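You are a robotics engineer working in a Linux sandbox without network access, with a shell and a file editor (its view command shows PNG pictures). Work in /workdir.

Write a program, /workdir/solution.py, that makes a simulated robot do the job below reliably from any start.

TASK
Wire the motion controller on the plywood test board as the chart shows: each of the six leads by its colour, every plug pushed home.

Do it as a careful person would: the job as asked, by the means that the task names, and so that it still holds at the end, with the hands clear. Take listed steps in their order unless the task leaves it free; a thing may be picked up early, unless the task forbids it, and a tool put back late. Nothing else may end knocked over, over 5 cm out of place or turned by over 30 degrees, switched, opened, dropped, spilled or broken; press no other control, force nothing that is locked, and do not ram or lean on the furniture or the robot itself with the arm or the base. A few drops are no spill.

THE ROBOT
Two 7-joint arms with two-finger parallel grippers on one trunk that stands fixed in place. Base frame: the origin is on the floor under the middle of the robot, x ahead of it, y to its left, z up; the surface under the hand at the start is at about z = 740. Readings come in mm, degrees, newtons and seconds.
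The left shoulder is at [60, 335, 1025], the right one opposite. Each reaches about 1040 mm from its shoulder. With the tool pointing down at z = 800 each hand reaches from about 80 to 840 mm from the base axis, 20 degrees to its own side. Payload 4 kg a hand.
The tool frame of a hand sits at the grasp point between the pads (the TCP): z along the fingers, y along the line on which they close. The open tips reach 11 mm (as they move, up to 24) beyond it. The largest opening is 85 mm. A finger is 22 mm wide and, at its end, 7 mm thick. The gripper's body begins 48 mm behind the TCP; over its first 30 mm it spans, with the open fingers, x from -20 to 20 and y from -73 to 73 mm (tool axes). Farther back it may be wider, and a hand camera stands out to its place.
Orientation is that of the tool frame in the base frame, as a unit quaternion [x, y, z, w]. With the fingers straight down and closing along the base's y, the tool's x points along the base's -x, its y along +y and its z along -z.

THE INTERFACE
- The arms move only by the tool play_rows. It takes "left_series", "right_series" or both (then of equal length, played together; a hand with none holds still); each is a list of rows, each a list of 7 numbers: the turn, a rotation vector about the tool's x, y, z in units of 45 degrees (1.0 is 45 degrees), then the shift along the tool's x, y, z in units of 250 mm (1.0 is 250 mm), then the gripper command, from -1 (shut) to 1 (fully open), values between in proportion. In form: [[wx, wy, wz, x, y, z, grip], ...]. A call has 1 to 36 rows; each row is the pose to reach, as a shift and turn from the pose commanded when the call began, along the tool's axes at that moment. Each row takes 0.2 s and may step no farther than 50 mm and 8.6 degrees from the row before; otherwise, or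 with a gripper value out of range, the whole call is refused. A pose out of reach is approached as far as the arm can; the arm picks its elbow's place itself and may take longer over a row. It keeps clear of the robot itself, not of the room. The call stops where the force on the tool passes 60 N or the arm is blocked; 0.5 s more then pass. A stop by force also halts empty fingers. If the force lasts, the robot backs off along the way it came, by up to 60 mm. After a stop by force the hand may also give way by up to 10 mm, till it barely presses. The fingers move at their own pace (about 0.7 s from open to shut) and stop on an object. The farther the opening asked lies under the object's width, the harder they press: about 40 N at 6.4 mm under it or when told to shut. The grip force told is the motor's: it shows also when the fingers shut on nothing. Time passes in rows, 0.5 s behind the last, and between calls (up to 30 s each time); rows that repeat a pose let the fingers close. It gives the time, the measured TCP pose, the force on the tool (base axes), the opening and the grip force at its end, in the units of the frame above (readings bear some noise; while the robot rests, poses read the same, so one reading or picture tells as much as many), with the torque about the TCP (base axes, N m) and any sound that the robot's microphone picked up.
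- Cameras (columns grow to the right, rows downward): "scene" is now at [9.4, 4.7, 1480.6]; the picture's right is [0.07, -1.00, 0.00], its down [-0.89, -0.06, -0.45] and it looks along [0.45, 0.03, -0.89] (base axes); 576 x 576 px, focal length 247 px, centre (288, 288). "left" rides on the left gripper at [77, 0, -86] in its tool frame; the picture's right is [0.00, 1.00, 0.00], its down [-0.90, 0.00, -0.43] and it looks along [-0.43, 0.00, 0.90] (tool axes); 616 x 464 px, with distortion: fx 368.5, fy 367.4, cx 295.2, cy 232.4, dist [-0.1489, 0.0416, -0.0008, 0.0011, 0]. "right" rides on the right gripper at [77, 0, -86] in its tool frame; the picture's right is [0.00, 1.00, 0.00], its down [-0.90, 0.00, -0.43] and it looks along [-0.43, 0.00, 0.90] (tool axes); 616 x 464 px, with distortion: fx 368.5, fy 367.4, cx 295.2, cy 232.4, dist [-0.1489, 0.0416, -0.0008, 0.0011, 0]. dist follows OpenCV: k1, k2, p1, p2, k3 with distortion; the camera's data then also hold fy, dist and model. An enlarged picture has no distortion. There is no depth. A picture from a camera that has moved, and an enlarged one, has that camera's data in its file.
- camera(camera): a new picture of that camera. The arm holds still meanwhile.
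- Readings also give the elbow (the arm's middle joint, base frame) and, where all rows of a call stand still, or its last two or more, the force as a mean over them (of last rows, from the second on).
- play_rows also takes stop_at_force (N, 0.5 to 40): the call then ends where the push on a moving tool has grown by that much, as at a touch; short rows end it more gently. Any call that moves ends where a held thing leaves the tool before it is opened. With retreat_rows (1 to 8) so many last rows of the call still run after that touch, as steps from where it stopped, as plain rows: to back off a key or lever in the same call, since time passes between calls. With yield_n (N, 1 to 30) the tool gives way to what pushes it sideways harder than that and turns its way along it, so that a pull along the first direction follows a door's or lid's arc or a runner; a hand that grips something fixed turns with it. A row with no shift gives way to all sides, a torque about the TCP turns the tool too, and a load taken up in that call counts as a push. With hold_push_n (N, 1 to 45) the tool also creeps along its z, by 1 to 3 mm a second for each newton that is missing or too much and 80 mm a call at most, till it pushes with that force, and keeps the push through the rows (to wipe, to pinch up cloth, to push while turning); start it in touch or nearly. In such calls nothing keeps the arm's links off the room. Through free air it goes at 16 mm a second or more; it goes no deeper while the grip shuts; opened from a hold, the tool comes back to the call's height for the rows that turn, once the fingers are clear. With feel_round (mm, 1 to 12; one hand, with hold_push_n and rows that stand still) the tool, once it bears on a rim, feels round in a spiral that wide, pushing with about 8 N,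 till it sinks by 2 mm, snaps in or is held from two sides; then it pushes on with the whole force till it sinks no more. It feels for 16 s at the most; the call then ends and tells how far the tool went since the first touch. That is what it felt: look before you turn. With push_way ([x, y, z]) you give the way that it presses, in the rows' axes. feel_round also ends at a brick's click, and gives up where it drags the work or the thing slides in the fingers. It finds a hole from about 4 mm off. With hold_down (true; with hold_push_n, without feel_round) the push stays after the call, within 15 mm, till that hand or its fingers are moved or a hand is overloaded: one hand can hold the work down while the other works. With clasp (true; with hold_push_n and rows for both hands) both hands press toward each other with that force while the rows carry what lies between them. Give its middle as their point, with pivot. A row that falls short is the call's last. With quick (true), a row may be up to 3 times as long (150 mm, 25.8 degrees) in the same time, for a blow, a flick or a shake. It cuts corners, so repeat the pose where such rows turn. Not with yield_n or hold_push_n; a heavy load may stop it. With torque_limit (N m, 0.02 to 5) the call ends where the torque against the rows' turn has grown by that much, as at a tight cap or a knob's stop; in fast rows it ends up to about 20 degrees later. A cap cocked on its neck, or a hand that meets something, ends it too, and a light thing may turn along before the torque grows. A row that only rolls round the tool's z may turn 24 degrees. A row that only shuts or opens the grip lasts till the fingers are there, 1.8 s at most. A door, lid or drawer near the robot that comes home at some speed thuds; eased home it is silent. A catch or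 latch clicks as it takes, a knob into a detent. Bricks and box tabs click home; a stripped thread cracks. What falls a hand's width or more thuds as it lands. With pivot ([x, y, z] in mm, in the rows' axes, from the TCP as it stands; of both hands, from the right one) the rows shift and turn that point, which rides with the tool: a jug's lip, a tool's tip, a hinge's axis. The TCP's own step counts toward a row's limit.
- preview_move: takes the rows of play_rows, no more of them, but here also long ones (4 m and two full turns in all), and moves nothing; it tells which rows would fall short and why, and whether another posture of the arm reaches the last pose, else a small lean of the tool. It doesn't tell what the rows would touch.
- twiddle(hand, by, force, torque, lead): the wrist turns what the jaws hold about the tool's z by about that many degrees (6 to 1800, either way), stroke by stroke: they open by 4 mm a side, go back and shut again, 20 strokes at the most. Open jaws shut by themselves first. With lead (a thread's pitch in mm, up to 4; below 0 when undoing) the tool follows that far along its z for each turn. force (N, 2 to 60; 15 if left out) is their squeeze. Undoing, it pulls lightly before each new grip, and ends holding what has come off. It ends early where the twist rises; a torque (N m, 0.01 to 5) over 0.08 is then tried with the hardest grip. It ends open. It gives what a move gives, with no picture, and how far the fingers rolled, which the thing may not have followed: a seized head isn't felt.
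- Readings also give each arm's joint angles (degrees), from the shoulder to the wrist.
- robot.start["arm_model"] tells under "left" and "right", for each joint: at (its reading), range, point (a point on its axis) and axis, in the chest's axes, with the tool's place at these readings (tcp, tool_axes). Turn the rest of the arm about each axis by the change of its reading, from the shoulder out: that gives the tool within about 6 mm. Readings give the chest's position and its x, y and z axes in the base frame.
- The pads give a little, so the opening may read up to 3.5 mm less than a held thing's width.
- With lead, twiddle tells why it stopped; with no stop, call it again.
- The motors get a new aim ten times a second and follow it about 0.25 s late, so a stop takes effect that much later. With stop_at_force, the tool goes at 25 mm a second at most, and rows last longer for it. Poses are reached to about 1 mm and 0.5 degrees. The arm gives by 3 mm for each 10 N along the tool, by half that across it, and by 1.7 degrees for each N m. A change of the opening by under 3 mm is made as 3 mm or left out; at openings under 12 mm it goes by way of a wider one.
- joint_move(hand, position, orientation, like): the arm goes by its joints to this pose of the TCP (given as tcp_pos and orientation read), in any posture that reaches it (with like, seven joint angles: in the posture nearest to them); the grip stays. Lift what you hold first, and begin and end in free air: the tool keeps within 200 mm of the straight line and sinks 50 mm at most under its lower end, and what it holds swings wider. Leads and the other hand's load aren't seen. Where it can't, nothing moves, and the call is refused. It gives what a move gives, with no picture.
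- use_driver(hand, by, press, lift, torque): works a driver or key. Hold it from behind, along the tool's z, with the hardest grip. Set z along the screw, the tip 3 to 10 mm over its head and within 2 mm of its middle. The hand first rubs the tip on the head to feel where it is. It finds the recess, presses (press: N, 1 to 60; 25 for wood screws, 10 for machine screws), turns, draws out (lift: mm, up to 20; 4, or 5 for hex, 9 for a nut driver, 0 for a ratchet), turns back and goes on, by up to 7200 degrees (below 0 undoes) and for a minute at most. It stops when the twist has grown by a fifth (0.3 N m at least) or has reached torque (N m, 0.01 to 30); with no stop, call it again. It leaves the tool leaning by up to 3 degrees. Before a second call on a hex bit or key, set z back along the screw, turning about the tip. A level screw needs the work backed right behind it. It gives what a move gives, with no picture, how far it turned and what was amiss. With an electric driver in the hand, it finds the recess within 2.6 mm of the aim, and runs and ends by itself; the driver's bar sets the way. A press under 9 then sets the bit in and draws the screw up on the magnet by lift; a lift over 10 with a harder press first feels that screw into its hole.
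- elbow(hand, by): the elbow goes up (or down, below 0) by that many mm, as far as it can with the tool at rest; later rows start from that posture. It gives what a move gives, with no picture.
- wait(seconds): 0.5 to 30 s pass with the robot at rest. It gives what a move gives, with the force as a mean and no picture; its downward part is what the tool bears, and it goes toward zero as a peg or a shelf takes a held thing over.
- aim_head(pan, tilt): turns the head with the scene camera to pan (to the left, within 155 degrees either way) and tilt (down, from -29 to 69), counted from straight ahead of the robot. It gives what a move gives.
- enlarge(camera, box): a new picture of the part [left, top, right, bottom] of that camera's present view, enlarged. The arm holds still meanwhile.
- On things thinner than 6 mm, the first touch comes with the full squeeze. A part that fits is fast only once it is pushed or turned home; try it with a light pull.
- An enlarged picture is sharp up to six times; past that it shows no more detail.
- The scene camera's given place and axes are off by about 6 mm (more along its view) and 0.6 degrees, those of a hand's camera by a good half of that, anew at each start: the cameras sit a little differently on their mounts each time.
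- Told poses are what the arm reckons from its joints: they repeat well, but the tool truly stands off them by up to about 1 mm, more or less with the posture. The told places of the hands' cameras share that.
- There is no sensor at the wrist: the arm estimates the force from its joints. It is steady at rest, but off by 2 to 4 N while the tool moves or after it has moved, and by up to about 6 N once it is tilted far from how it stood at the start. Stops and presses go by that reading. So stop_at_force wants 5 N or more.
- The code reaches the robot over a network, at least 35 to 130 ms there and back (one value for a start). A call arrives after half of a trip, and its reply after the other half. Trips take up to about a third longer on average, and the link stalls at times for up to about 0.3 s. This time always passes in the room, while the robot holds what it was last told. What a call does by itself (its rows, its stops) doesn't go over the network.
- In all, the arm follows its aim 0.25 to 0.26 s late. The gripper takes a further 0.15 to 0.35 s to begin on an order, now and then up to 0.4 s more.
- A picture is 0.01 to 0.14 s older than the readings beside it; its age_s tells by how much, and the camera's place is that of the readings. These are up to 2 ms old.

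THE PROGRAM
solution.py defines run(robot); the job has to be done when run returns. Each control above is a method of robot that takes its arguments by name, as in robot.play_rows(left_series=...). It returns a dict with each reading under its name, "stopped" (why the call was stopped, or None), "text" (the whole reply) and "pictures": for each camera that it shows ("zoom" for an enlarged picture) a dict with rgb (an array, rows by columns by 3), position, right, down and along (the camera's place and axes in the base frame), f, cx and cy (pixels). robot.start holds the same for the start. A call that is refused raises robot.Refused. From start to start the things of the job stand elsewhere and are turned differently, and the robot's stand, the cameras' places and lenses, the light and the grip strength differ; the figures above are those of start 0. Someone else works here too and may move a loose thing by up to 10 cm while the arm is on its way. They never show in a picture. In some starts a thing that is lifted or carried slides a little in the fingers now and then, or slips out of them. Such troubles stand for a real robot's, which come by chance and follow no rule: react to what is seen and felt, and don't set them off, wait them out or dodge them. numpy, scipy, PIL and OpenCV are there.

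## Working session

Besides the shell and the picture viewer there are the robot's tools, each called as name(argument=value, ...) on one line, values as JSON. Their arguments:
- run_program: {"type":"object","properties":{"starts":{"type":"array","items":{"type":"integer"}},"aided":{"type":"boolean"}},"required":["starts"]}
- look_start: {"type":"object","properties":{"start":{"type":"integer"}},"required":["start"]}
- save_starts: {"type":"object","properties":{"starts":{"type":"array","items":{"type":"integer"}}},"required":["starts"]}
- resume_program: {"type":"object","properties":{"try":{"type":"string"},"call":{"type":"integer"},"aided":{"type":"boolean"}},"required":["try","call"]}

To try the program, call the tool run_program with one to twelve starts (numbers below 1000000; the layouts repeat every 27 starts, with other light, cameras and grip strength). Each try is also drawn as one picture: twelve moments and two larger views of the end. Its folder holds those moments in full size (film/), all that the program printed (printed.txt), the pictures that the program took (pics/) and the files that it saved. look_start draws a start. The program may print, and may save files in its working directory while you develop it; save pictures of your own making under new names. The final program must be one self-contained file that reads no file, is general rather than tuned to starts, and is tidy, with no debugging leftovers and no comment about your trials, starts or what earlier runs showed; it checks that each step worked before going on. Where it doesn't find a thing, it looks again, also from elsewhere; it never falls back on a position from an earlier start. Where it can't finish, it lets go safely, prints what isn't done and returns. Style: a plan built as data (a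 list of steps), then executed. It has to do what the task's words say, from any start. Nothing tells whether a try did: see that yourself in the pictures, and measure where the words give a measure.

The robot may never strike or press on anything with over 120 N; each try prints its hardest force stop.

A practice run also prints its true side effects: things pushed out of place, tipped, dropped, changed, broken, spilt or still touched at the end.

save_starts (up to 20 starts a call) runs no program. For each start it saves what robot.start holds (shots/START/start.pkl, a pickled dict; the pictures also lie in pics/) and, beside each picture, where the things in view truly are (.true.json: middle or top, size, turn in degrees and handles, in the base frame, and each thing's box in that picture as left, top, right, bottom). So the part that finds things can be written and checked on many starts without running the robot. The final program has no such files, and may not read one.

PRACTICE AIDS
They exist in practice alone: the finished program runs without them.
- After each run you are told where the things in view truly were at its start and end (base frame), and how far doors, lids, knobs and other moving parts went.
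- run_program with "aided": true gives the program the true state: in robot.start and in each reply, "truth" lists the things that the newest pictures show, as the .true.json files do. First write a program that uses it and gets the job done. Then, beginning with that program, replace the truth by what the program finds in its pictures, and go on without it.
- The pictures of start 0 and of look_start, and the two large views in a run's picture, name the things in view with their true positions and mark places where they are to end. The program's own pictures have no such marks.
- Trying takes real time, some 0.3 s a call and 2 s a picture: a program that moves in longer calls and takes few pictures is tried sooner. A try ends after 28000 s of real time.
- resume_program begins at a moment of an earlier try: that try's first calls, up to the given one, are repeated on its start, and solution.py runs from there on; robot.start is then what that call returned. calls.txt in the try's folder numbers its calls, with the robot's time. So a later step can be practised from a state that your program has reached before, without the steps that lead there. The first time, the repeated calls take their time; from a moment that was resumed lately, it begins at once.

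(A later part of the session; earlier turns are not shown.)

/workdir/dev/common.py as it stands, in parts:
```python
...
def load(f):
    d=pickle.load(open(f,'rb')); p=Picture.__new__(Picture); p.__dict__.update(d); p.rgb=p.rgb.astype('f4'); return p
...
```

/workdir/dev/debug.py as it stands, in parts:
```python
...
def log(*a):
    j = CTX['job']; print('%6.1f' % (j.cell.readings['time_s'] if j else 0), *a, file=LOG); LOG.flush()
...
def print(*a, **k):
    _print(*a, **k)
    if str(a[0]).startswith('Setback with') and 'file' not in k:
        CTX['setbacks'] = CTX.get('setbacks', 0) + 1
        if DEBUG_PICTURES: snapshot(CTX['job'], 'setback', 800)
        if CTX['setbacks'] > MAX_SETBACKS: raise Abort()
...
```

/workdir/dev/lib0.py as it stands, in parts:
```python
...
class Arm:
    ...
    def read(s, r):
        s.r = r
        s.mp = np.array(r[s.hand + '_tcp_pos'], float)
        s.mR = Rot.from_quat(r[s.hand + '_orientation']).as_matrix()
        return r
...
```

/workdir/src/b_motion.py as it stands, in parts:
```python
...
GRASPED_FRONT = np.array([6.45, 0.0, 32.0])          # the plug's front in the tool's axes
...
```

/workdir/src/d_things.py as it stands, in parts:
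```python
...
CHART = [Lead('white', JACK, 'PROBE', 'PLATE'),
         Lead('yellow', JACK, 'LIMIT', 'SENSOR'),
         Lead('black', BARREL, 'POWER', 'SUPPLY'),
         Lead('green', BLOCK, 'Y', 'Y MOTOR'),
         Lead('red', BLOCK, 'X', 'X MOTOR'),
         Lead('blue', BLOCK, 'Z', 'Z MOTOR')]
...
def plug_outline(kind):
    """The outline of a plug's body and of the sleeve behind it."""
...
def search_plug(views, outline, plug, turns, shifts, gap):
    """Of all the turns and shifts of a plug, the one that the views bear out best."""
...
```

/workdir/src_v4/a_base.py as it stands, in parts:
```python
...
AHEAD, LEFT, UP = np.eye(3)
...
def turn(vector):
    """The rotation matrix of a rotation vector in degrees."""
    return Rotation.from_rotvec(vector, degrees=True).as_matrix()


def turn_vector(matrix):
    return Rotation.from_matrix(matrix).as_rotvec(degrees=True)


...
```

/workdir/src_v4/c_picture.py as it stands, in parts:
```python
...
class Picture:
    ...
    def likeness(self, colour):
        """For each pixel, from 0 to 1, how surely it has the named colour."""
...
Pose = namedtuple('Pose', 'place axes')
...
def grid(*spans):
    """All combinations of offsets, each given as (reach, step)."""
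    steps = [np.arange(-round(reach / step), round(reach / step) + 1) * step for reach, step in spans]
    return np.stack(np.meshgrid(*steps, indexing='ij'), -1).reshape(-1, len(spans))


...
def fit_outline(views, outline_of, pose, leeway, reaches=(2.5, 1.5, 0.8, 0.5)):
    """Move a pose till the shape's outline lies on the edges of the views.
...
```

```bash
cd /workdir; cat dev/debug.py dev/build.sh dev/ed.py dev/common.py dev/lg.sh; ls dev runs
```

```text
# ======== development wrapper
import sys, pickle, time, traceback, functools
DEBUG_PICTURES = True
MAX_SETBACKS = 8
DROPS = 2
LOOK_AT_EMPTY = True
np.set_printoptions(precision=1, suppress=True, linewidth=220)
LOG = open('log.txt', 'w'); CTX = {'n': 0, 'job': None, 'tag': '', 'truth': []}
def log(*a):
    j = CTX['job']; print('%6.1f' % (j.cell.readings['time_s'] if j else 0), *a, file=LOG); LOG.flush()
def short(v):
    if isinstance(v, Arm): return v.hand
    if isinstance(v, Lead): return v.colour
    if isinstance(v, Pose): return f'<{v.place} z{np.round(v.axes[:,2]*57.3,0)} x{np.round(v.axes[:,0]*57.3,0)}>'
    if isinstance(v, Picture): return f'pic{getattr(v,"n","")}'
    if isinstance(v, Grasp): return f'Grasp({v.merit:.2f} {v.place} {v.opening} {v.behind} {v.drag})'
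    if isinstance(v, PlugKind): return f'K{v.width}'
    if isinstance(v, (list, tuple)): return '[' + ' '.join(short(x) for x in v[:4]) + ']'
    if isinstance(v, float): return '%.2f' % v
    if callable(v): return ''
    return str(v).replace('\n', '')
_look = Cell.look
def look(self, camera, at=None, field=None, shift=np.zeros(3)):
    p = _look(self, camera, at, field, shift); CTX['n'] += 1; p.n = CTX['n']
    d = dict(p.__dict__); d['rgb'] = np.round(d['rgb']).astype('u1'); d['tag'] = CTX['tag']; d['truth'] = CTX['truth']
    if camera != 'scene':
        a = getattr(self, camera); d['tool'] = a.measured; d['width'] = a.width
    pickle.dump(d, open(f'p{p.n:03d}_{camera}.pkl', 'wb'))
    return p
Cell.look = look
_call = Cell.call
def call(self, tool, **k):
    r = _call(self, tool, **k)
    t = r.get('truth')
    if t: CTX['truth'] = t['things'] if isinstance(t, dict) else t
    extra = [l[:150] for l in r['text'].split('\n') if l and not l.startswith(('left', 'right', 'chest', 'head', 'time', 'stops so far'))]
    if tool == 'joint_move' and not CTX['tag'].startswith(('find_', 'withdraw')): log('      ! joint_move', k['hand'], np.array(k['position']))
    if extra or 'hold_push_n' in k: log('      !', tool, {a: b for a, b in k.items() if 'series' not in a and a != 'push_way'}, extra)
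    return r
Cell.call = call
def truth_of(colour):
    return [(np.array(t['centre']), t.get('yaw'), t.get('tilt')) for t in CTX['truth'] if t['name'] == colour + ' plug']
def traced(f, show_args=True):
    @functools.wraps(f)
    def g(*a, **k):
        r = f(*a, **k)
        if f.__name__ in ('fit_plug', 'spot_hanging'):
            if f.__name__ == 'fit_plug' and sys._getframe(1).f_code.co_name == 'spot_hanging': return r
            ns = [v[0].n for v in a[0]]; tilt, yaw = tilt_and_yaw(r[0].axes)
            log('   ', f.__name__, ns, 'q %.2f' % r[1], 'd', r[0].place - a[2].place, 'tilt', tilt[:2], '%.0f' % np.linalg.norm(tilt), 'yaw %.0f' % yaw,
                *[f'ERR {r[0].place - 10.7 * r[0].axes[:, 2] - c} yaw {y} tilt {t}' for c, y, t in truth_of(CTX['colour']) if c[2] < 900])
            pickle.dump(dict(pics=ns, colour=CTX['colour'], kind=tuple(a[1]), expected=tuple(a[2]), args=a[3:], result=tuple(r[0]), q=r[1]), open(f'f{ns[-1]:03d}_plug.pkl', 'wb'))
        elif f.__name__ == 'fit_socket':
            log('    fit_socket', short(a[0]), r[0].place, 'd', r[0].place - a[1].place, 'q %.2f' % r[1])
            pickle.dump(dict(pics=[p.n for p in a[0]], expected=tuple(a[1]), hole=a[2], result=tuple(r[0]), q=r[1]), open(f'f{a[0][-1].n:03d}_socket.pkl', 'wb'))
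        else: log('   ', f.__name__, short(a[0]), '->', short(r))
        return r
    return g
for _n in ('fit_plug', 'spot_hanging', 'fit_socket', 'spot_plugs', 'fit_board', 'spot_board', 'nose_is_broad'):
    if _n in globals(): globals()[_n] = traced(globals()[_n])
def state(job):
    return ' '.join(f'| {x.hand[0]} {np.round(x.measured[0]).astype(int)} w{x.width} F{np.round(x.reading("ft_force")).astype(int)} q{np.round(x.reading("joint angles")).astype(int)}'.replace('  ', ' ').replace('  ', ' ').replace('[ ', '[') for x in job.arms)
def step_traced(name):
    f = getattr(Job, name)
    def g(self, *a, **k):
        CTX['job'] = self; CTX['tag'] = name + ' ' + ' '.join(short(x) for x in a if isinstance(x, (Arm, Lead, str)))
        CTX['colour'] = ([x.colour for x in a if isinstance(x, Lead)] or [CTX.get('colour')])[0]
        log('>', CTX['tag'], *[short(x) for x in a if isinstance(x, Grasp) and name == 'feel_down'])
        try: r = f(self, *a, **k)
        except Setback as e:
            if not hasattr(e, 'told'): e.told = 1; log('  SETBACK in', name, e, state(self))
            raise
        if name in DETAIL:
            log('  <', name, short(r), state(self))
        return r
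    setattr(Job, name, g)
DETAIL = ('feel_down', 'pick_up', 'take_for_pushing', 'hand_over', 'plug_in')
def in_hand(job, arm, colour, why):
    place, axes = arm.measured; P = Pose(arm.front, axes @ turn(LEFT * arm.held.lean))
    p = arm.look(P.place - 6 * P.axes[:, 2], 60)
    for c, yaw, tilt in truth_of(colour):
        if np.linalg.norm(c - place) < 60:
            log('    INHAND', why, arm.hand, colour, f'pic{p.n}', 'w', arm.width, 'true centre off (plug axes)', (c - (P.place - 10.7 * P.axes[:, 2])) @ P.axes, 'lean %.0f' % arm.held.lean, 'yaw', yaw, 'tilt', tilt)
def snapshot(job, why, field=620):
    CTX['tag'] = why
    p = job.cell.look('scene', job.board.place + [-20, 0, 60], field); log('    SNAP', why, f'pic{p.n}')
def after(name, hook):
    f = getattr(Job, name)
    @functools.wraps(f)
    def g(self, *a, **k):
        r = f(self, *a, **k); hook(self, *a); return r
    setattr(Job, name, g)
if DEBUG_PICTURES:
    after('take_for_pushing', lambda j, arm, lead, *a: in_hand(j, arm, lead.colour, 'taken'))
    after('aim', lambda j, arm, lead, *a: in_hand(j, arm, lead.colour, 'aimed'))
    after('hand_over', lambda j, *a: snapshot(j, 'handed'))
    after('park', lambda j: j.board and j.seated and snapshot(j, 'parked', 400))
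for _n in [n for n in vars(Job) if callable(vars(Job)[n]) and n in DETAIL + ('find_board', 'calibrate', 'survey', 'find_lead', 'best_grasp', 'carry_to_station', 'carry_to_controller', 'take_out', 'unplug', 'gather', 'inspect', 'give_up', 'reach_for_hanging', 'aim', 'unbend', 'put_down', 'withdraw')]:
    step_traced(_n)
_differs = Picture.differs_from
def differs(self, other):
    change = cv2.GaussianBlur(self.rgb - other.rgb * (self.rgb.mean() / other.rgb.mean()), (0, 0), 1.5)
    log('    moved px', np.count_nonzero(np.abs(change).max(2) > 12), f'pic{self.n}'); return _differs(self, other)
Picture.differs_from = differs
_play = Cell.play
def play(self, series, **k):
    r = _play(self, series, **k)
    held = [a for a in series if a.held and not a.held.in_socket and a.opening == SHUT and a.place[2] > 830]
    if DROPS and held and not k and not r['stopped']:
        if 'rng' not in CTX:
            CTX['rng'] = np.random.default_rng(int(abs(sum(self.robot.start['left_tcp_pos'])) * 10) + SEED); CTX['plays'] = 0
            CTX['drops'] = set(CTX['rng'].integers(1, 130, DROPS).tolist())
        CTX['plays'] += 1
        if CTX['plays'] in CTX['drops']:
            a = held[CTX['rng'].integers(len(held))]; log('  TEST DROP', a.hand, np.round(a.place))
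            a.opening = 22; _play(self, {a: [(a.place, a.axes)] * 4}); a.opening = SHUT; _play(self, {a: [(a.place, a.axes)] * 2})
            raise Setback('test drop')
    return r
SEED = 0
Cell.play = play
def look_at_empty(job):
    for lead in CHART:
        job.seated = {lead.controller, lead.device}
        with suppress(Setback): Job_inspect(job, lead)
    job.seated = set()
Job_inspect = Job.inspect.__closure__[0].cell_contents
if LOOK_AT_EMPTY: after('survey', look_at_empty)
class Abort(Exception): pass
_print = print
def print(*a, **k):
    _print(*a, **k)
    if str(a[0]).startswith('Setback with') and 'file' not in k:
        CTX['setbacks'] = CTX.get('setbacks', 0) + 1
        if DEBUG_PICTURES: snapshot(CTX['job'], 'setback', 800)
        if CTX['setbacks'] > MAX_SETBACKS: raise Abort()
_run = run
def run(robot):
    if 'experiment' in globals(): experiment(robot)
    try: _run(robot)
    except Abort: print('ABORTED'); log('ABORTED')
    except Exception: log(traceback.format_exc()); print('CRASH', traceback.format_exc()[-300:])
    log('END')
#!/bin/bash
cd /workdir; cat src/[a-f]_*.py "$@" > solution.py; python3 -c "import ast;ast.parse(open('solution.py').read())" && wc -l solution.py
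def sub(path, pairs):
    s=open(path).read()
    for a,b in pairs:
        assert s.count(a)==1,(path,s.count(a),a[:70])
        s=s.replace(a,b)
    open(path,'w').write(s)
def between(path,a,b,new):
    s=open(path).read(); i=s.index(a); j=s.index(b,i); open(path,'w').write(s[:i]+new+s[j:])
A,B,C,D,J,G=['/workdir/'+x for x in ('src/a_base.py','src/b_motion.py','src/c_picture.py','src/d_things.py','src/e_job.py','dev/debug.py')]
import pickle,glob,json,sys,time,os
for f in sorted(glob.glob('/workdir/src/[a-f]_*.py')): exec(compile(open(f).read(),f,'exec'))
np.set_printoptions(precision=2, suppress=True, linewidth=200)
def load(f):
    d=pickle.load(open(f,'rb')); p=Picture.__new__(Picture); p.__dict__.update(d); p.rgb=p.rgb.astype('f4'); return p
def truths(s): return json.load(open(f'/workdir/shots/{s%27}/pics/000_scene.true.json'))['things']
def sheet(ims,n,out,sc=1):
    ims=[cv2.resize(np.clip(i,0,255).astype('u1'),None,fx=sc,fy=sc,interpolation=cv2.INTER_AREA) for i in ims]
    ims=[i if i.ndim==3 else np.dstack([i]*3) for i in ims]
    H=max(i.shape[0] for i in ims);W=max(i.shape[1] for i in ims)
    ims=[cv2.copyMakeBorder(i,0,H-i.shape[0],0,W-i.shape[1],0) for i in ims]
    while len(ims)%n: ims.append(np.zeros_like(ims[0]))
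    cv2.imwrite(out,np.vstack([np.hstack(ims[i:i+n]) for i in range(0,len(ims),n)])[...,::-1])
#!/bin/bash
# usage: lg.sh run_dir from to [width]
awk -v a=$2 -v b=$3 '{t=$1; sub(/>.*/,"",t)} t+0>=a && t+0<=b' $1/log.txt | grep -v "^ *[0-9.]* > \(withdraw\|calibrate\|find_\|best_\|aim\|survey\|take_for\|plug_in\|carry\|inspect\)\|fit_socket\|spot_board\|fit_board\|SNAP [hp]\|< pick_up\|< plug_in\|< take_for\|moved px\|nose_is_broad.*True\|push 2}\|stop_at_force" | sed "s/true centre off (plug axes)//; s/'stopped in row 3.*//; s/! play_rows {'hold_push_n': /push /; s/tool went since the first touch//; s/  */ /g; s/\(< feel_down [^ ]*\).*/\1/; s/ x\[[^]]*\]//g; s/\(0\.[0-9][0-9]\)[0-9]* </\1 </g" | cut -c1-${4:-200}
dev:
ba.py
build.sh
common.py
debug.py
e1.py
e2.py
e3.py
e4.py
e5.py
e6.py
e7.py
e8.py
e9.py
ed.py
exp1.py
fake.py
g1.py
g2.py
h1.py
h2.py
hs.py
kin.py
lay.py
lg.sh
lib0.py
mont.py
pk.py
r1.py
r2.py
sheet.py
sim1.py
sim2.py
st.py
t1.py
t2.py
t3.py
t4.py
t5.py
util.py
v1.py
v2.py
v3.py
v4.py
v5.py
v6.py
v7.py
v8.py
w1.py
x1.py
x2.py
x3.py
x4.py
x5.py
x6.py
y1.py
y2.py
y3.py
y4.py
y5.py
y6.py
y7.py
y8.py
z1.py

runs:
003_start0
004_start0
005_start0
006_start0
007_start0
008_start0
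008_start27
009_start0
009_start27
010_start0
010_start27
011_start12
011_start19
011_start22
011_start3
012_start12
012_start3
013_start12
013_start3
014_start12
014_start19
014_start22
014_start3
014_start5
014_start9
015_start1
015_start12
015_start19
015_start2
015_start22
015_start3
015_start5
015_start9
016_start5
017_start1
017_start19
017_start22
017_start3
017_start4
017_start5
017_start7
017_start9
018_start13
018_start19
018_start20
018_start22
018_start4
018_start5
018_start6
018_start7
018_start8
018_start9
019_start8
020_start10
020_start11
020_start14
020_start15
020_start20
020_start22
020_start24
020_start25
020_start26
020_start9
```

```bash
cd /workdir; cat dev/hs.py | head -40; python3 dev/hs.py 020 | cut -c1-220 | head -90
```

```text
import sys,re,glob,numpy as np
for d in sorted(glob.glob(f'runs/{sys.argv[1]}_start*')):
    seq=None
    for l in open(d+'/log.txt'):
        if '> reach_for_hanging' in l:
            seq=[l.split()[0]+' '+l.split()[-2][0].upper()+'takes '+l.split()[-1]]
        elif seq is None: continue
        elif m:=re.search(r'(spot_hanging|fit_plug) \[(\d+).*? q ([\d.]+) d \[(.*?)\] tilt \[(.*?)\] (\d+) yaw (\S+)(.*)',l):
            t=re.search(r'ERR \[(.*?)\].*tilt (\d+)',m[8]); e=np.linalg.norm(np.array(t[1].split(),float)) if t else 0
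            dd=np.array(m[4].split(),float); tt=np.array(m[5].split(),float)
            if m[1]=='fit_plug': seq.append(f'f{m[3][1:]}' if float(m[3])<1 else 'f1')
            elif float(m[3])<=0.55 or e>8: seq.append(f'BAD(p{m[2]} q{m[3]} e{e:.0f})')
            else: seq.append(f'({tt[0]:.0f},{tt[1]:.0f}'+(f' d{np.linalg.norm(dd):.0f}' if np.linalg.norm(dd)>30 else '')+')')
        elif '> unbend' in l: seq.append('U')
        elif '> take_for_pushing' in l or 'SETBACK' in l:
            if len(seq)>4 or 'SETBACK' in l: print(d[9:],' '.join(seq),l.split('SETBACK in')[1].split('|')[0][18:] if 'SETBACK' in l else 'OK')
            seq=None
start10 104.6 Ltakes white (-11,1) f.94 BAD(p33 q0.93 e25) f.08 (-11,-5) (-11,-0) f.87 OK
start10 601.4 Rtakes black (-41,-11 d51) (-41,11) (-43,15) (-41,11) (44,3) (-26,-35) (-26,-34)  the black plug does not hang free and square 
start10 764.7 Ltakes black (10,49 d58) (-42,35) (-1,55) U and fell short of [402. 140. 808.] 
start14 142.0 Rtakes white (-38,3) U (-21,1) f.79 OK
start14 282.9 Rtakes white BAD(p47 q0.45 e99) BAD(p50 q0.56 e92) BAD(p55 q0.55 e10) (21,-66 d57) (-35,-6 d36) (-24,-30) f.35 (-37,0) (-38,1) BAD(p77 q0.38 e74) BAD(p80 q0.54 e109)  the white plug does not hang free and s
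start14 534.5 Rtakes white (-12,-35 d69) (-41,20) BAD(p94 q0.39 e74) BAD(p97 q0.54 e104)  the white plug does not hang free and square 
start14 642.5 Rtakes white BAD(p103 q0.37 e83) (-6,-31 d69) (-35,-13) f.62 OK
start14 719.6 Ltakes white (8,-20) f.69  the left hand fell short of [369.  54. 865.] 
start14 755.6 Ltakes white (4,-20) f.65  the left hand fell short of [374.  64. 852.] 
start14 1681.0 Rtakes white (-33,39 d31) BAD(p305 q0.54 e98) BAD(p308 q0.80 e91) (44,-70 d46) (1,-40 d44) BAD(p321 q0.49 e75) BAD(p324 q0.78 e139) BAD(p327 q0.60 e232) BAD(p330 q0.60 e259) BAD(p333 q0.78 e256) ve was ref
start22 1223.5 Ltakes blue (-40,14) U (-38,12) U (-34,10) U (-32,10) f.98 (0,-33) U (0,-19) f.81 (-19,1) f.99 OK
start24 290.2 Ltakes yellow  test drop 
start24 599.6 Rtakes yellow (7,-50) (-46,10) (-47,12) U (-33,-6) f.88 OK
start26 416.1 Rtakes yellow (-19,-42 d36) (-43,-0) (-43,-1) U (-26,-17) f.91 OK
start26 994.2 Ltakes green (-11,-68 d40) BAD(p171 q0.62 e11) U (-46,48) (18,-63) U (18,-63) U (5,-20) f.79  the green plug does not hang free and square 
start26 1187.2 Rtakes green BAD(p194 q0.63 e10) U (55,-41) (-64,22) U (-64,23) U (-63,19) U (-32,12) (-30,16) U  the green plug does not hang free and square 
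start26 1475.5 Ltakes green (-17,3) (12,-12) U (12,-12) U (11,-12) U (11,-11) U (8,-9) f.81 (-10,-6) f.77 OK
start26 1772.5 Ltakes red (-2,-3 d35) f.85 (3,-4) f.82 OK
start9 568.4 Rtakes green (-3,0) (-3,-0) (-1,2) (-3,2) f.99 OK
start9 761.5 Ltakes red  test drop 
start9 807.5 Ltakes red (-3,-14) f.79 (14,-4) U (12,-3) U (11,-3) U (10,-3) f.91 OK
start9 966.7 Rtakes red (-1,-3) f.93 (-4,2) f.95 OK
start9 1037.0 Ltakes red (-36,-39 d31) (49,18) U (43,14) U (36,11) U (36,11) U (33,10) U (33,9) U  the red plug does not hang free and square 
start9 1288.7 Ltakes red (-12,-27 d51) (5,-28) U (5,-17) f.78 (-17,-7) f.71 OK
start9 1405.0 Rtakes red (16,18) U hand fell short of [295. 172. 835.] 
start9 1451.2 Rtakes red (13,22) U (11,13) U hand fell short of [298. 162. 848.] 
start9 1766.0 Rtakes red (9,12 d51) (-4,-16) f.88 (-4,-17) f.86 (-4,-16) f.85 (-4,-18) f.89 (10,10) f.89 (10,11)  the red plug does not hang free and square 
start9 1985.7 Ltakes red (-23,-47 d35) U (-20,-49) U (-14,-26) U (-7,-13) f.82 (-16,3) f.83 OK
```

```bash
cd /workdir; cat dev/fake.py
```

```text
"""kinematic fake robot: checks logic and reach without pictures"""
exec(open('/workdir/dev/common.py').read())
import random
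class Fake:
    class Refused(Exception): pass
    def __init__(s,n,slip=0):
        s.start=pickle.load(open(f'/workdir/shots/{n}/start.pkl','rb')); s.r=dict(s.start); s.t=0; s.slip=slip
        s.ch={h:Chain(s.start,h) for h in ('left','right')}
        s.q={h:np.array(s.start[h+'_joint angles']) for h in s.ch}
        s.pose={h:(np.array(s.start[h+'_tcp_pos']),Rotation.from_quat(s.start[h+'_orientation']).as_matrix()) for h in s.ch}
        s.w={h:85. for h in s.ch}; s.want=13; s.minmargin=99; s.notes=[]; s.bad={}; s.gaps={}
    def reply(s,text='',stopped=None):
        r=dict(s.r); r.update(text=text,stopped=stopped,time_s=s.t)
        for h in s.ch:
            r[h+'_tcp_pos']=s.pose[h][0].tolist(); r[h+'_orientation']=Rotation.from_matrix(s.pose[h][1]).as_quat().tolist()
            r[h+'_joint angles']=s.q[h].tolist(); r[h+'_grip_width']=s.w[h]
        return r
    def play_rows(s,**k):
        for h in s.ch:
            rows=k.get(h+'_series')
            if not rows: continue
            p0,R0=s.pose[h]; last=(p0,R0)
            for row in rows:
                p,R=p0+R0@np.array(row[3:6])*250,R0@turn(np.array(row[:3])*45)
                assert np.linalg.norm(p-last[0])<=50 and np.linalg.norm(turn_vector(R@last[1].T))<=8.6,'step'
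                last=(p,R); q=s.ch[h].inverse(p,R,s.q[h])
                if q is None: s.notes.append(f"noik {h} {p}"); continue
                # drift toward elbow-up
                s.q[h]=q; m=np.minimum(q-s.ch[h].low,s.ch[h].high-q)
                if m.min()<3: s.bad.setdefault((h,int(m.argmin())+1,[f.function for f in __import__('inspect').stack()[1:8] if 'e_job' in f.filename][0]),[]).append(round(m.min()))
                if m.min()<s.minmargin: s.minmargin=m.min(); s.where=(h,int(m.argmin())+1,np.round(p))
            s.pose[h]=last; o=(row[6]+1)/2*85
            if o>1: s.w[h]=o
            elif s.w[h]>20: s.w[h]=s.want
            elif random.random()<s.slip: s.w[h]=0.3
        g=_gap(s); w=[f.function for f in __import__('inspect').stack()[1:9] if 'e_job' in f.filename][0]; s.gaps[w]=min(g,s.gaps.get(w,999))
        s.t+=0.5+0.2*len(rows or k.get('left_series'))
        if 'feel_round' in k: return s.reply('first touch: [1, 2, -14.0]\nheard: snap' if random.random()>s.slip*10 else 'first touch: [1, 2, -0.1]','x')
        return s.reply()
    def joint_move(s,hand,position,orientation,like):
        w=[f.function for f in __import__('inspect').stack()[1:9] if 'e_job' in f.filename]; w[0]!='withdraw' and s.notes.append(f'swing {hand} {w[:2]}'); s.q[hand]=np.array(like); s.pose[hand]=(np.array(position),Rotation.from_quat(orientation).as_matrix()); s.t+=4; return s.reply()
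    def wait(s,seconds): s.t+=seconds; return s.reply()
    def aim_head(s,**k): return s.reply()
def _gap(s):
    def skel(h):
        tcp,tool,p,_=s.ch[h].forward(s.q[h]); t=np.linspace(0,1,12)[:,None]
        return np.vstack([a+(b-a)*t for a,b in ((p[3],p[5]),(p[5],tcp),(tcp+tool@[77,0,-86],tcp+tool@[77,0,-120]))])
    return round(np.linalg.norm(skel('left')[:,None]-skel('right')[None],axis=2).min())
def stub(n,robot):
    g=globals(); T=truths(n)
    pic=Picture(robot.start['pictures']['scene']); pic.table_colour=pic.colour_at((np.array([400,50,740.])+grid((60,4),(250,4),(0,1)))[None])
    B,_=_spot_board(pic,740)
    Cell.look=lambda *a,**k: pic
    g['spot_board']=lambda *a:(B,1.); g['fit_board']=lambda *a:(B,1.); g['fit_fingers']=lambda p,tool,w:(tool,1.)
    g['fit_socket']=lambda p,s,h:(s,1.); g['fit_plug']=lambda v,k,e,*a:(e,1. if random.random()>robot.slip*3 else 0.); g['search_plug']=lambda v,o,e,*a:e
    def sh(v,k,e,*a):
        t=np.r_[np.random.normal(0,WILD,2),np.random.normal(0,2*WILD)]
        return Pose(e.place+np.random.normal(0,WILD,3),turn(t*[1,1,0])@turn(t*UP)@e.axes),1. if random.random()>robot.slip*3 else 0.
    g['spot_hanging']=sh; pic.likeness=lambda c:0; pic.differs_from=lambda o:False
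    Picture.colour_at=lambda *a:0; g['is_empty']=lambda *a: random.random()<robot.slip*5
    def plugs(lead):
        robot.want=lead.kind.width+.2
        out=[]
        for t in T:
            if t['name']==lead.colour+' plug':
                c=np.array(t['centre'],float); L=[u for u in T if u['name']==lead.colour+' lead']
                d=c-np.array(L[0]['centre']) if L else -np.sign(c[1]-B.place[1])*LEFT
                out.append((1.,lying(c,math.degrees(math.atan2(d[1],d[0])))))
        return out or [(1.,lying(B.place+[30,280,-36],-90))]
    g['spot_plugs']=lambda p,lead,*a:plugs(lead)
    def bg(self,arm,lead,last):
        near=last.place
        p=min((p for _,p in plugs(lead)),key=lambda p:np.linalg.norm(centre_of(p)-near)); return Grasp(1.,centre_of(p),-level(p.axes[:,2]),26,0)
    Job.best_grasp=bg
    g['nose_is_broad']=lambda p,plug: (abs(plug.axes[0,0])>.7) != (random.random()<robot.slip*10)
WILD=float(os.environ.get('WILD',0)); _spot_board=spot_board; _colour_at=Picture.colour_at
if __name__=='__main__':
    slip=float(sys.argv[1])
    for n in map(int,sys.argv[2:]):
        random.seed(n); np.random.seed(n); Picture.colour_at=_colour_at; r=Fake(n%27,slip); stub(n%27,r); t=time.time(); run(r)
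        print('start',n,'sim time %.0f'%r.t,'margin %.0f'%r.minmargin,r.where,r.notes[:6],{k:(len(v),min(v)) for k,v in r.bad.items()},{k:v for k,v in r.gaps.items() if v<170},'cpu %.0f'%(time.time()-t),flush=True)
```

```bash
cd /workdir; cat > dev/sl.py <<'E'
import sys,re,glob,numpy as np
for run in sys.argv[1:]:
  for d in sorted(glob.glob(f'runs/{run}_start*')):
    L=open(d+'/log.txt').read().split('\n')
    for i,l in enumerate(L):
        if m:=re.search(r'INHAND aimed (\w+) (\w+) (pic\d+) w (\S+).*?\) \[(.*?)\] lean (\d+) yaw (\S+) tilt (\S+)',l):
            off=np.array(m[5].split(),float)
            if abs(off[2])>3.2 or abs(off[0])>4.5 or (m[8]!='None' and float(m[8])<80):
                res=[]
                for k in L[i+1:i+14]:
                    if 'INHAND' in k or '< plug_in' in k or 'SETBACK' in k: break
                    if 'snap' in k: res.append('SNAP')
                    elif 'feel_round' in k: res.append('feel')
                print(d[5:],l.split()[0],m[1],m[2],m[3],'w',m[4],off,'tilt',m[8],res)
E
python3 dev/sl.py 015 017 018 020 | head -70; grep -h "INHAND aimed" runs/020_start10/log.txt | head -3
```

```text
018_start13 184.0 left white pic29 w 12.0 [0.5 1.2 0.5] tilt 1 ['SNAP']
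018_start13 207.2 right white pic32 w 12.7 [-1.4 -0.1  0.1] tilt 1 ['SNAP']
018_start13 329.3 left yellow pic55 w 12.0 [-0.2  0.9  1.2] tilt 0 ['SNAP']
018_start13 354.6 right yellow pic58 w 12.7 [ 2.9  0.1 -1.4] tilt 1 ['feel', 'SNAP']
018_start13 781.4 left green pic134 w 14.0 [ 0.8  0.8 -0.8] tilt 2 ['SNAP']
018_start13 803.6 right green pic137 w 14.8 [ 1.4 -0.3 -2. ] tilt 1 ['feel', 'SNAP']
018_start13 962.8 left red pic165 w 14.0 [1.9 0.6 1.3] tilt 0 ['SNAP']
018_start13 984.0 right red pic168 w 15.2 [ 1.5  0.3 -0. ] tilt 1 ['SNAP']
018_start13 1131.2 left blue pic198 w 14.0 [1.8 0.8 0.3] tilt 1 ['SNAP']
018_start13 1152.3 right blue pic201 w 15.2 [ 0.8 -0.1 -0. ] tilt 3 ['feel', 'SNAP']
018_start13 1314.7 left white pic247 w 12.0 [3.2 0.7 0.1] tilt 0 ['SNAP']
018_start13 1337.7 right white pic250 w 12.0 [-0.4  0.4 -1.5] tilt 2 ['feel', 'SNAP']
018_start19 250.6 left white pic39 w 12.0 [-0.1 -0.9  0.8] tilt 4 ['feel', 'SNAP']
018_start19 285.2 right white pic42 w 12.8 [-0.8  0.8  0.3] tilt 2 ['SNAP']
018_start19 478.4 left yellow pic76 w 12.0 [ 1.6 -0.5  1.1] tilt 0 ['SNAP']
018_start19 502.4 right yellow pic79 w 12.8 [-0.7  0.7  1.1] tilt 1 ['feel', 'SNAP']
018_start19 814.3 left green pic134 w 14.0 [ 0.9 -0.9 -0.4] tilt 0 ['SNAP']
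018_start19 838.0 right green pic137 w 14.8 [-1.   0.4 -1.4] tilt 2 ['feel', 'SNAP']
018_start19 1007.7 left red pic167 w 14.0 [ 0.8 -0.5 -0.9] tilt 0 ['SNAP']
018_start19 1029.4 right red pic170 w 14.8 [-0.1 -0.  -2.6] tilt 1 ['SNAP']
018_start19 1184.9 left blue pic200 w 14.0 [-0.3 -0.8 -1.4] tilt 0 ['SNAP']
018_start19 1206.8 right blue pic203 w 14.8 [-0.5  0.6 -0. ] tilt 0 ['SNAP']
018_start20 171.6 left white pic27 w 12.0 [ 1.  -2.7  1.2] tilt 1 ['feel', 'SNAP']
018_start20 208.2 right white pic30 w 12.7 [ 2.2 -0.9 -1. ] tilt 0 ['SNAP']
018_start20 342.4 left yellow pic59 w 12.0 [ 0.7 -2.   0.6] tilt 1 ['feel', 'SNAP']
018_start20 379.6 right yellow pic62 w 12.7 [ 2.8 -0.7  1.7] tilt 0 ['SNAP']
018_start22 212.9 left white pic38 w 13.2 [0.6 0.4 1.9] tilt 1 ['SNAP']
018_start22 237.0 right white pic41 w 11.9 [ 3.  -0.3  1. ] tilt 1 ['SNAP']
018_start22 369.6 left yellow pic68 w 11.9 [ 1.  -0.1  1.1] tilt 1 ['SNAP']
018_start22 391.1 right yellow pic71 w 12.9 [3.9 0.  1.2] tilt 2 ['feel', 'SNAP']
018_start22 545.5 left black pic100 w 13.2 [ 1.3 -0.4 -0.9] tilt 0 ['SNAP']
018_start22 566.8 right black pic103 w 11.9 [ 1.9 -0.  -1.5] tilt 0 ['feel', 'SNAP']
018_start22 823.7 left green pic152 w 13.9 [ 2.   0.2 -1.1] tilt 1 ['SNAP']
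018_start22 844.9 right green pic155 w 14.9 [3.2 0.2 0.7] tilt 1 ['SNAP']
018_start4 176.8 left white pic27 w 12.0 [-0.8 -0.  -1.5] tilt 1 ['SNAP']
018_start4 199.8 right white pic30 w 12.8 [-2.  -0.5  2.4] tilt 1 ['SNAP']
018_start4 331.8 left yellow pic57 w 12.0 [ 4.7  0.6 -1.7] tilt 4 ['feel', 'SNAP']
018_start4 370.4 right yellow pic60 w 12.8 [-0.7  0.7  1.8] tilt 1 ['SNAP']
018_start4 654.8 left green pic115 w 14.0 [ 1.5  0.9 -2. ] tilt 0 ['SNAP']
018_start4 675.3 right green pic118 w 14.8 [ 0.4  0.1 -1. ] tilt 0 ['feel', 'SNAP']
018_start4 858.7 left red pic155 w 14.0 [ 2.5  0.6 -2.6] tilt 0 ['SNAP']
018_start4 879.3 right red pic158 w 15.2 [0.2 0.4 1.6] tilt 1 ['SNAP']
018_start4 1027.4 left blue pic188 w 14.0 [ 0.9  0.6 -1.5] tilt 0 ['SNAP']
018_start4 1047.7 right blue pic191 w 14.8 [-0.1  0.3  1.1] tilt 1 ['feel', 'SNAP']
018_start5 176.8 left white pic25 w 11.9 [ 2.3  0.1 -0.5] tilt 1 ['feel', 'SNAP']
018_start5 210.4 right white pic28 w 13.3 [ 2.   0.  -2.3] tilt 0 ['SNAP']
018_start5 338.1 left yellow pic53 w 11.9 [ 0.9 -0.4  0.1] tilt 0 ['SNAP']
018_start5 360.5 right yellow pic56 w 12.8 [0.5 0.1 0.5] tilt 1 ['SNAP']
018_start5 678.5 left green pic118 w 13.9 [ 0.9 -0.1  0. ] tilt 0 ['SNAP']
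018_start5 700.3 right green pic121 w 14.8 [ 3.  -0.3 -2.1] tilt 1 ['SNAP']
018_start5 850.5 left red pic149 w 13.9 [-0.8  0.2  0.4] tilt 1 ['SNAP']
018_start5 872.0 right red pic152 w 14.8 [ 2.7 -0.4 -2.7] tilt 1 ['SNAP']
018_start5 1028.5 left blue pic184 w 13.9 [ 0.7 -0.2 -0.5] tilt 1 ['SNAP']
018_start5 1050.6 right blue pic187 w 14.8 [ 1.4 -0.  -1.2] tilt 0 ['SNAP']
018_start6 182.0 left white pic27 w 12.0 [ 2.9  0.5 -0.2] tilt 2 ['feel', 'SNAP']
018_start6 223.8 right white pic30 w 12.8 [1.7 0.4 1.9] tilt 1 ['SNAP']
018_start6 350.3 left yellow pic55 w 12.0 [2.3 0.6 0.5] tilt 1 ['SNAP']
018_start6 373.9 right yellow pic58 w 12.8 [ 2.9  0.3 -1.3] tilt 0 ['SNAP']
018_start6 662.1 left green pic113 w 13.9 [ 3.3  0.8 -0.7] tilt 1 ['SNAP']
018_start6 683.6 right green pic116 w 14.8 [3.  0.3 0.1] tilt 1 ['SNAP']
018_start6 836.2 left red pic146 w 13.9 [ 4.2  0.9 -1.6] tilt 0 ['SNAP']
018_start6 860.9 right red pic149 w 15.1 [ 2.4 -0.1 -0.1] tilt 1 ['SNAP']
018_start6 1009.0 left blue pic177 w 13.9 [ 4.   0.4 -0.7] tilt 1 ['SNAP']
018_start6 1033.6 right blue pic180 w 14.8 [3.9 0.4 3.4] tilt 12 ['feel']
018_start6 1049.2 right blue pic183 w 14.8 [3.5 0.6 2.6] tilt 16 ['feel']
018_start6 1077.9 right blue pic186 w 15.1 [2.7 0.6 1.9] tilt 22 ['feel']
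018_start6 1191.0 left blue pic203 w 13.9 [ 2.   0.8 -0.2] tilt 0 ['feel', 'SNAP']
018_start6 1223.5 right blue pic206 w 14.8 [ 2.5  0.6 -0.8] tilt 1 ['SNAP']
018_start7 178.8 left white pic27 w 12.0 [1.4 0.3 1.2] tilt 2 ['SNAP']
018_start7 202.1 right white pic30 w 12.7 [2.4 0.2 2. ] tilt 2 ['SNAP']
 267.8     INHAND aimed left white pic57 w 11.9 true centre off (plug axes) [ 2.4  0.2 -0.1] lean 35 yaw -60.0 tilt 1
 301.5     INHAND aimed right white pic60 w 12.9 true centre off (plug axes) [ 2.2 -0.1  1.6] lean 35 yaw 90.0 tilt 1
 440.8     INHAND aimed left yellow pic89 w 11.9 true centre off (plug axes) [ 1.6  0.5 -1.2] lean 35 yaw 119.0 tilt 1
```

```bash
cd /workdir; sed -i 's/float(m\[8\])<80/float(m[8])>7/; s/abs(off\[2\])>3.2 or abs(off\[0\])>4.5/abs(off[2])>3.6 or abs(off[0])>5/' dev/sl.py; python3 dev/sl.py 015 017 018 020 | head -50; grep -h "INHAND aimed" runs/0{18,20}_start*/log.txt | wc -l
```

```text
018_start6 1033.6 right blue pic180 w 14.8 [3.9 0.4 3.4] tilt 12 ['feel']
018_start6 1049.2 right blue pic183 w 14.8 [3.5 0.6 2.6] tilt 16 ['feel']
018_start6 1077.9 right blue pic186 w 15.1 [2.7 0.6 1.9] tilt 22 ['feel']
020_start20 920.7 left red pic185 w 14.0 [-3.1 -2.3  4.1] tilt 12 ['feel']
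020_start20 948.9 left red pic188 w 14.0 [-3.2 -2.2  3. ] tilt 9 ['feel', 'SNAP']
020_start24 444.3 right yellow pic89 w 13.5 [-7.3 -1.4  9.3] tilt 16 ['feel']
020_start24 480.4 right yellow pic92 w 13.2 [-8.6 -0.   0.5] tilt 28 ['feel']
020_start24 521.4 right yellow pic95 w 12.8 [-9.5  0.6 -2. ] tilt 38 ['feel']
020_start26 859.9 left green pic158 w 14.0 [ 8.8  0.6 10.4] tilt 17 ['feel']
020_start26 902.5 left green pic161 w 14.0 [3.8 0.5 2.4] tilt 80 ['feel']
020_start26 929.3 left green pic164 w 14.0 [2.6 0.5 1.5] tilt 83 ['feel']
020_start9 1708.1 left blue pic284 w 13.9 [-0.3 -0.3 -3.7] tilt 1 ['SNAP']
200
```

```bash
cd /workdir; cat dev/pk.py; grep -h "INHAND" runs/018_start6/log.txt | tail -9 | cut -c1-160;  grep -h "INHAND" runs/020_start20/log.txt | grep red | cut -c1-160; grep -h INHAND runs/020_start24/log.txt | grep yellow | head -6 | cut -c1-160; grep -h INHAND runs/020_start26/log.txt | grep green | head -4 | cut -c1-160
```

```text
import sys,cv2,numpy as np,pickle
out,n,sc=sys.argv[1],int(sys.argv[2]),float(sys.argv[3])
ims=[]
for f in sys.argv[4:]:
    im=np.ascontiguousarray(pickle.load(open(f,'rb'))['rgb'][...,::-1])
    im=cv2.resize(im,None,fx=sc,fy=sc,interpolation=cv2.INTER_AREA if sc<1 else cv2.INTER_CUBIC)
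    cv2.putText(im,f.split('/')[-1][:-4],(4,16),0,0.55,(0,255,255),2)
    ims.append(im)
H=max(i.shape[0] for i in ims);W=max(i.shape[1] for i in ims)
ims=[cv2.copyMakeBorder(i,0,H-i.shape[0],0,W-i.shape[1],0) for i in ims]
while len(ims)%n: ims.append(np.zeros_like(ims[0]))
cv2.imwrite(out,np.vstack([np.hstack(ims[i:i+n]) for i in range(0,len(ims),n)]))
 988.9     INHAND taken right blue pic174 w 14.8 true centre off (plug axes) [ 4.3  0.1 -1.6] lean 35 yaw 83.0 tilt 2
1009.0     INHAND aimed left blue pic177 w 13.9 true centre off (plug axes) [ 4.   0.4 -0.7] lean 35 yaw -90.0 tilt 1
1033.6     INHAND aimed right blue pic180 w 14.8 true centre off (plug axes) [3.9 0.4 3.4] lean 35 yaw 90.0 tilt 12
1049.2     INHAND aimed right blue pic183 w 14.8 true centre off (plug axes) [3.5 0.6 2.6] lean 35 yaw 90.0 tilt 16
1077.9     INHAND aimed right blue pic186 w 15.1 true centre off (plug axes) [2.7 0.6 1.9] lean 35 yaw 91.0 tilt 22
1115.4     INHAND taken left blue pic188 w 13.9 true centre off (plug axes) [2.9 0.1 0.2] lean 35 yaw -90.0 tilt 1
1171.8     INHAND taken right blue pic200 w 14.8 true centre off (plug axes) [ 2.8  0.  -1.5] lean 35 yaw 85.0 tilt 20
1191.0     INHAND aimed left blue pic203 w 13.9 true centre off (plug axes) [ 2.   0.8 -0.2] lean 35 yaw -90.0 tilt 0
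1223.5     INHAND aimed right blue pic206 w 14.8 true centre off (plug axes) [ 2.5  0.6 -0.8] lean 35 yaw 90.0 tilt 1
 830.1     INHAND taken left red pic171 w 14.0 true centre off (plug axes) [-2.6 -1.5 -1.6] lean 35 yaw -80.0 tilt 4
 880.6     INHAND taken right red pic179 w 14.8 true centre off (plug axes) [ 0.3 -0.6  1.3] lean 35 yaw 99.0 tilt 3
 920.7     INHAND aimed left red pic185 w 14.0 true centre off (plug axes) [-3.1 -2.3  4.1] lean 35 yaw -90.0 tilt 12
 948.9     INHAND aimed left red pic188 w 14.0 true centre off (plug axes) [-3.2 -2.2  3. ] lean 35 yaw -90.0 tilt 9
 996.5     INHAND aimed right red pic191 w 14.8 true centre off (plug axes) [-0.1 -1.5  1.2] lean 35 yaw 89.0 tilt 1
 272.0     INHAND taken right yellow pic56 w 13.2 true centre off (plug axes) [ 2.7  0.1 -0.8] lean 35 yaw -86.0 tilt 3
 351.5     INHAND taken left yellow pic73 w 12.0 true centre off (plug axes) [-0.4 -0.1  3.3] lean 36 yaw 96.0 tilt 4
 399.0     INHAND taken left yellow pic83 w 12.0 true centre off (plug axes) [0.5 0.4 1.2] lean 35 yaw 116.0 tilt 8
 419.6     INHAND aimed left yellow pic86 w 12.0 true centre off (plug axes) [0.9 0.1 1.4] lean 35 yaw 120.0 tilt 0
 444.3     INHAND aimed right yellow pic89 w 13.5 true centre off (plug axes) [-7.3 -1.4  9.3] lean 35 yaw -95.0 tilt 16
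 480.4     INHAND aimed right yellow pic92 w 13.2 true centre off (plug axes) [-8.6 -0.   0.5] lean 35 yaw -91.0 tilt 28
 784.5     INHAND taken right green pic145 w 15.1 true centre off (plug axes) [ 1.8 -0.1 -1.3] lean 35 yaw -101.0 tilt 3
 819.3     INHAND taken left green pic153 w 14.0 true centre off (plug axes) [ 0.9  0.5 -1.5] lean 35 yaw 86.0 tilt 2
 859.9     INHAND aimed left green pic158 w 14.0 true centre off (plug axes) [ 8.8  0.6 10.4] lean 35 yaw 90.0 tilt 17
 902.5     INHAND aimed left green pic161 w 14.0 true centre off (plug axes) [3.8 0.5 2.4] lean 35 yaw 92.0 tilt 80
```

```bash
cd /workdir; python3 dev/pk.py out/a.png 4 0.55 runs/018_start6/p{174,178,180,206}_right.pkl runs/020_start20/p{171,183,185}_left.pkl runs/020_start26/p153_left.pkl runs/020_start24/p{056,087,089}_right.pkl runs/020_start26/p158_left.pkl
```

```text
(no output)
```

View /workdir/out/a.png

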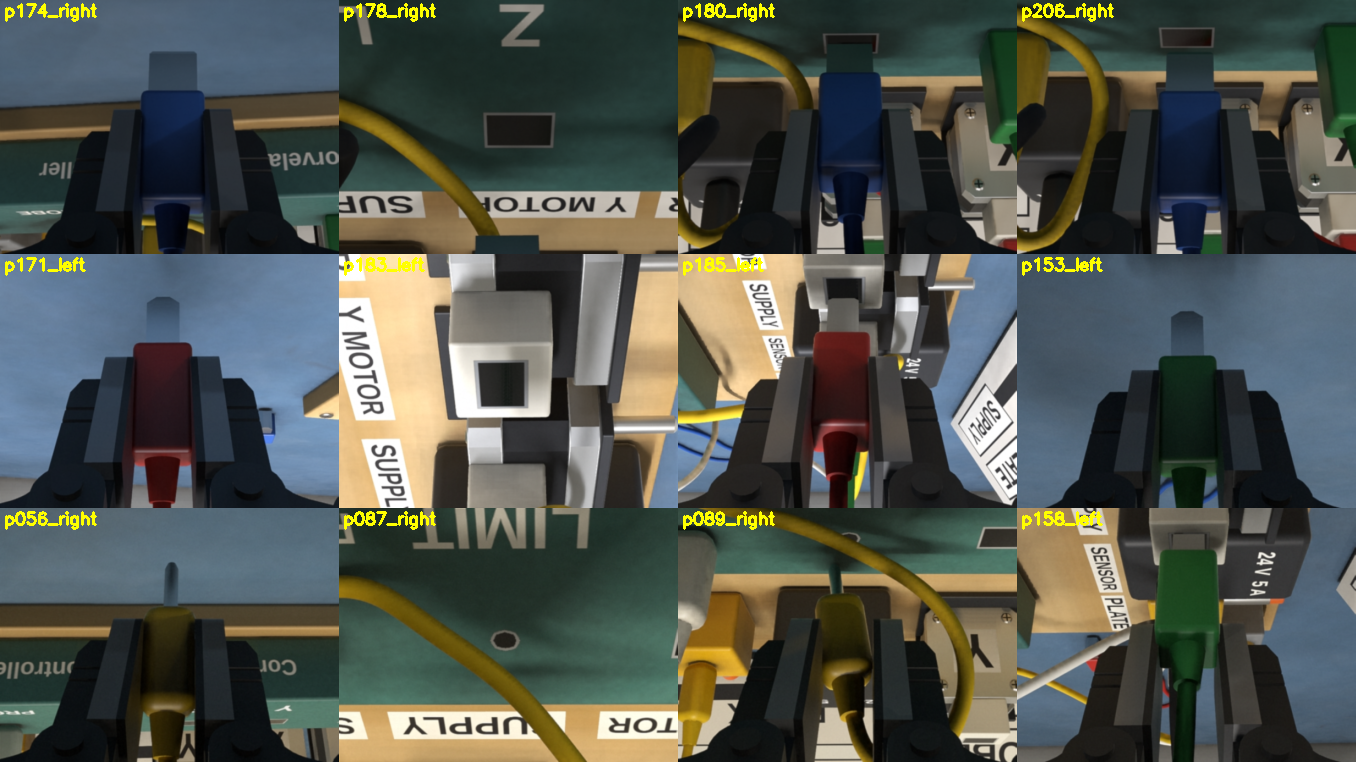

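```bash
cd /workdir; cat > dev/ih.py <<'E'
exec(open('/workdir/dev/common.py').read())
import re
from multiprocessing import Pool
items=[]
for d in sorted(glob.glob('runs/018_start*')+glob.glob('runs/020_start*')):
    for l in open(d+'/log.txt'):
        if m:=re.search(r'INHAND aimed (\w+) (\w+) pic(\d+) w (\S+).*?\) \[(.*?)\] lean (\d+) yaw (\S+) tilt (\S+)',l):
            items.append((f'{d}/p{int(m[3]):03d}_{m[1]}.pkl',m[1],m[2],np.array(m[5].split(),float),float(m[6]),float(m[8])))
def one(it):
    f,hand,colour,off,lean,tilt=it
    p=load(f); place,axes=p.tool
    lead=[l for l in CHART if l.colour==colour][0]; kind=lead.kind
    if hand=='left': kind=kind._replace(width=kind.height,height=kind.width)
    P=Pose(place+axes@GRASPED_FRONT,axes@turn(LEFT*lean))
    views=[(p,p.likeness(colour))]; o=plug_outline(kind)
    S=search_plug(views,o,P,grid((18,6))*axes[:,1],grid((2,1),(16,0.5))@p.axes[:,:2].T,1.0)
    R,q=fit_outline(views,o,S,[4,2,4,0.01,8,0.01],(2,1.2,0.8,0.5))
    e=lambda X:((X.place-10.7*X.axes[:,2]-(P.place-10.7*P.axes[:,2]))@P.axes, turn_vector(P.axes.T@X.axes)[1])
    return f,colour,off,tilt,e(S),e(R),q,off@P.axes.T@p.axes[:,1]
if __name__=='__main__':
    with Pool(2) as pool: res=pool.map(one,items)
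    pickle.dump(res,open('out/ih.pkl','wb'))
    good=[r for r in res if r[3]<7]
    for c in 'white yellow black green red blue'.split():
        g=[r for r in good if r[1]==c]
        E=np.array([r[5][0]-r[2] for r in g]); T=np.array([r[2] for r in g]); 
        print(c,len(g),'true sd',T.std(0),'err mean',E.mean(0),'sd',E.std(0),'pitch',np.percentile([r[5][1] for r in g],[0,10,50,90,100]),'q',np.percentile([r[6] for r in g],[0,50]),'S',np.percentile([r[4][0][2] for r in g],[0,10,90,100]))
    for r in res:
        if r[3]>=7: print(r[0][5:],r[1],r[2],r[3],'S',r[4][0],round(r[4][1]),'R',r[5][0],round(r[5][1]),round(r[6],2))
E
time python3 dev/ih.py
```

```text
white 41 true sd [1.55 0.79 1.26] err mean [-5.33  0.11 -7.32] sd [5.03 1.01 7.66] pitch [-23.08 -19.14   5.73  16.05  19.61] q [0.02 0.23] S [-14.6  -13.98   0.32  10.43]
yellow 41 true sd [1.35 0.63 1.29] err mean [-3.81  0.15  1.45] sd [2.57 0.84 1.39] pitch [-16.86  -8.08  11.63  19.1   21.15] q [0.44 0.57] S [-2.71 -0.48  1.29  2.5 ]
black 5 true sd [1.15 0.38 1.22] err mean [2.43 0.15 0.29] sd [1.84 0.86 0.96] pitch [-21.97 -20.93 -16.13  14.55  14.58] q [0.17 0.22] S [-0.98 -0.64  1.35  2.04]
green 36 true sd [1.19 0.59 1.02] err mean [-4.99 -0.05  2.84] sd [3.3  0.78 1.65] pitch [-10.63  -5.93  13.02  21.08  24.23] q [0.36 0.66] S [-0.98 -0.49  1.63  1.69]
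red 33 true sd [1.44 0.48 1.36] err mean [-4.17 -0.06  2.82] sd [3.52 0.73 1.89] pitch [-17.28   0.35  16.37  21.99  23.87] q [0.3  0.64] S [-1.79 -0.92  1.54  2.06]
blue 33 true sd [1.43 0.47 1.11] err mean [-4.52 -0.06  3.22] sd [2.22 0.69 1.43] pitch [-17.67   6.88  18.96  22.21  23.69] q [0.43 0.63] S [-2.29 -0.55  1.63  3.36]
018_start6/p180_right.pkl blue [3.9 0.4 3.4] 12.0 S [ 2.25 -0.    5.11] -18 R [-1.15  0.18  6.16] -10 0.87
018_start6/p183_right.pkl blue [3.5 0.6 2.6] 16.0 S [1.01 1.01 2.93] -18 R [-2.71  0.5   5.33] -10 0.65
018_start6/p186_right.pkl blue [2.7 0.6 1.9] 22.0 S [0.76 0.   2.5 ] -18 R [-4.55  0.22  5.52] -15 0.78
020_start20/p185_left.pkl red [-3.1 -2.3  4.1] 12.0 S [2.44 0.01 2.93] 18 R [-5.43 -0.51  6.55] 26 0.53
020_start20/p188_left.pkl red [-3.2 -2.2  3. ] 9.0 S [1.72 0.   2.12] 12 R [-6.03 -0.33  5.94] 12 0.6
020_start24/p089_right.pkl yellow [-7.3 -1.4  9.3] 16.0 S [ 1.75 -2.    4.24] -18 R [-0.45 -2.    4.59] -17 0.28
020_start24/p092_right.pkl yellow [-8.6 -0.   0.5] 28.0 S [-2.93 -1.   -4.03] -18 R [-12.78  -0.57   0.89] -23 0.4
020_start24/p095_right.pkl yellow [-9.5  0.6 -2. ] 38.0 S [-3.23 -0.01 -7.07] 18 R [-6.58 -0.14 -6.1 ] 20 0.25
020_start26/p158_left.pkl green [ 8.8  0.6 10.4] 17.0 S [ 5.7   0.01 11.2 ] -18 R [ 7.55  0.01 10.93] -17 0.88
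020_start26/p161_left.pkl green [3.8 0.5 2.4] 80.0 S [ 2.44 -0.    2.93] 18 R [5.67 0.24 0.21] 17 0.42
020_start26/p164_left.pkl green [2.6 0.5 1.5] 83.0 S [2.44 0.   2.93] 18 R [ 7.27  0.16 -0.77] 16 0.42
real	0m7.183s
user	0m11.753s
sys	0m1.845s
```

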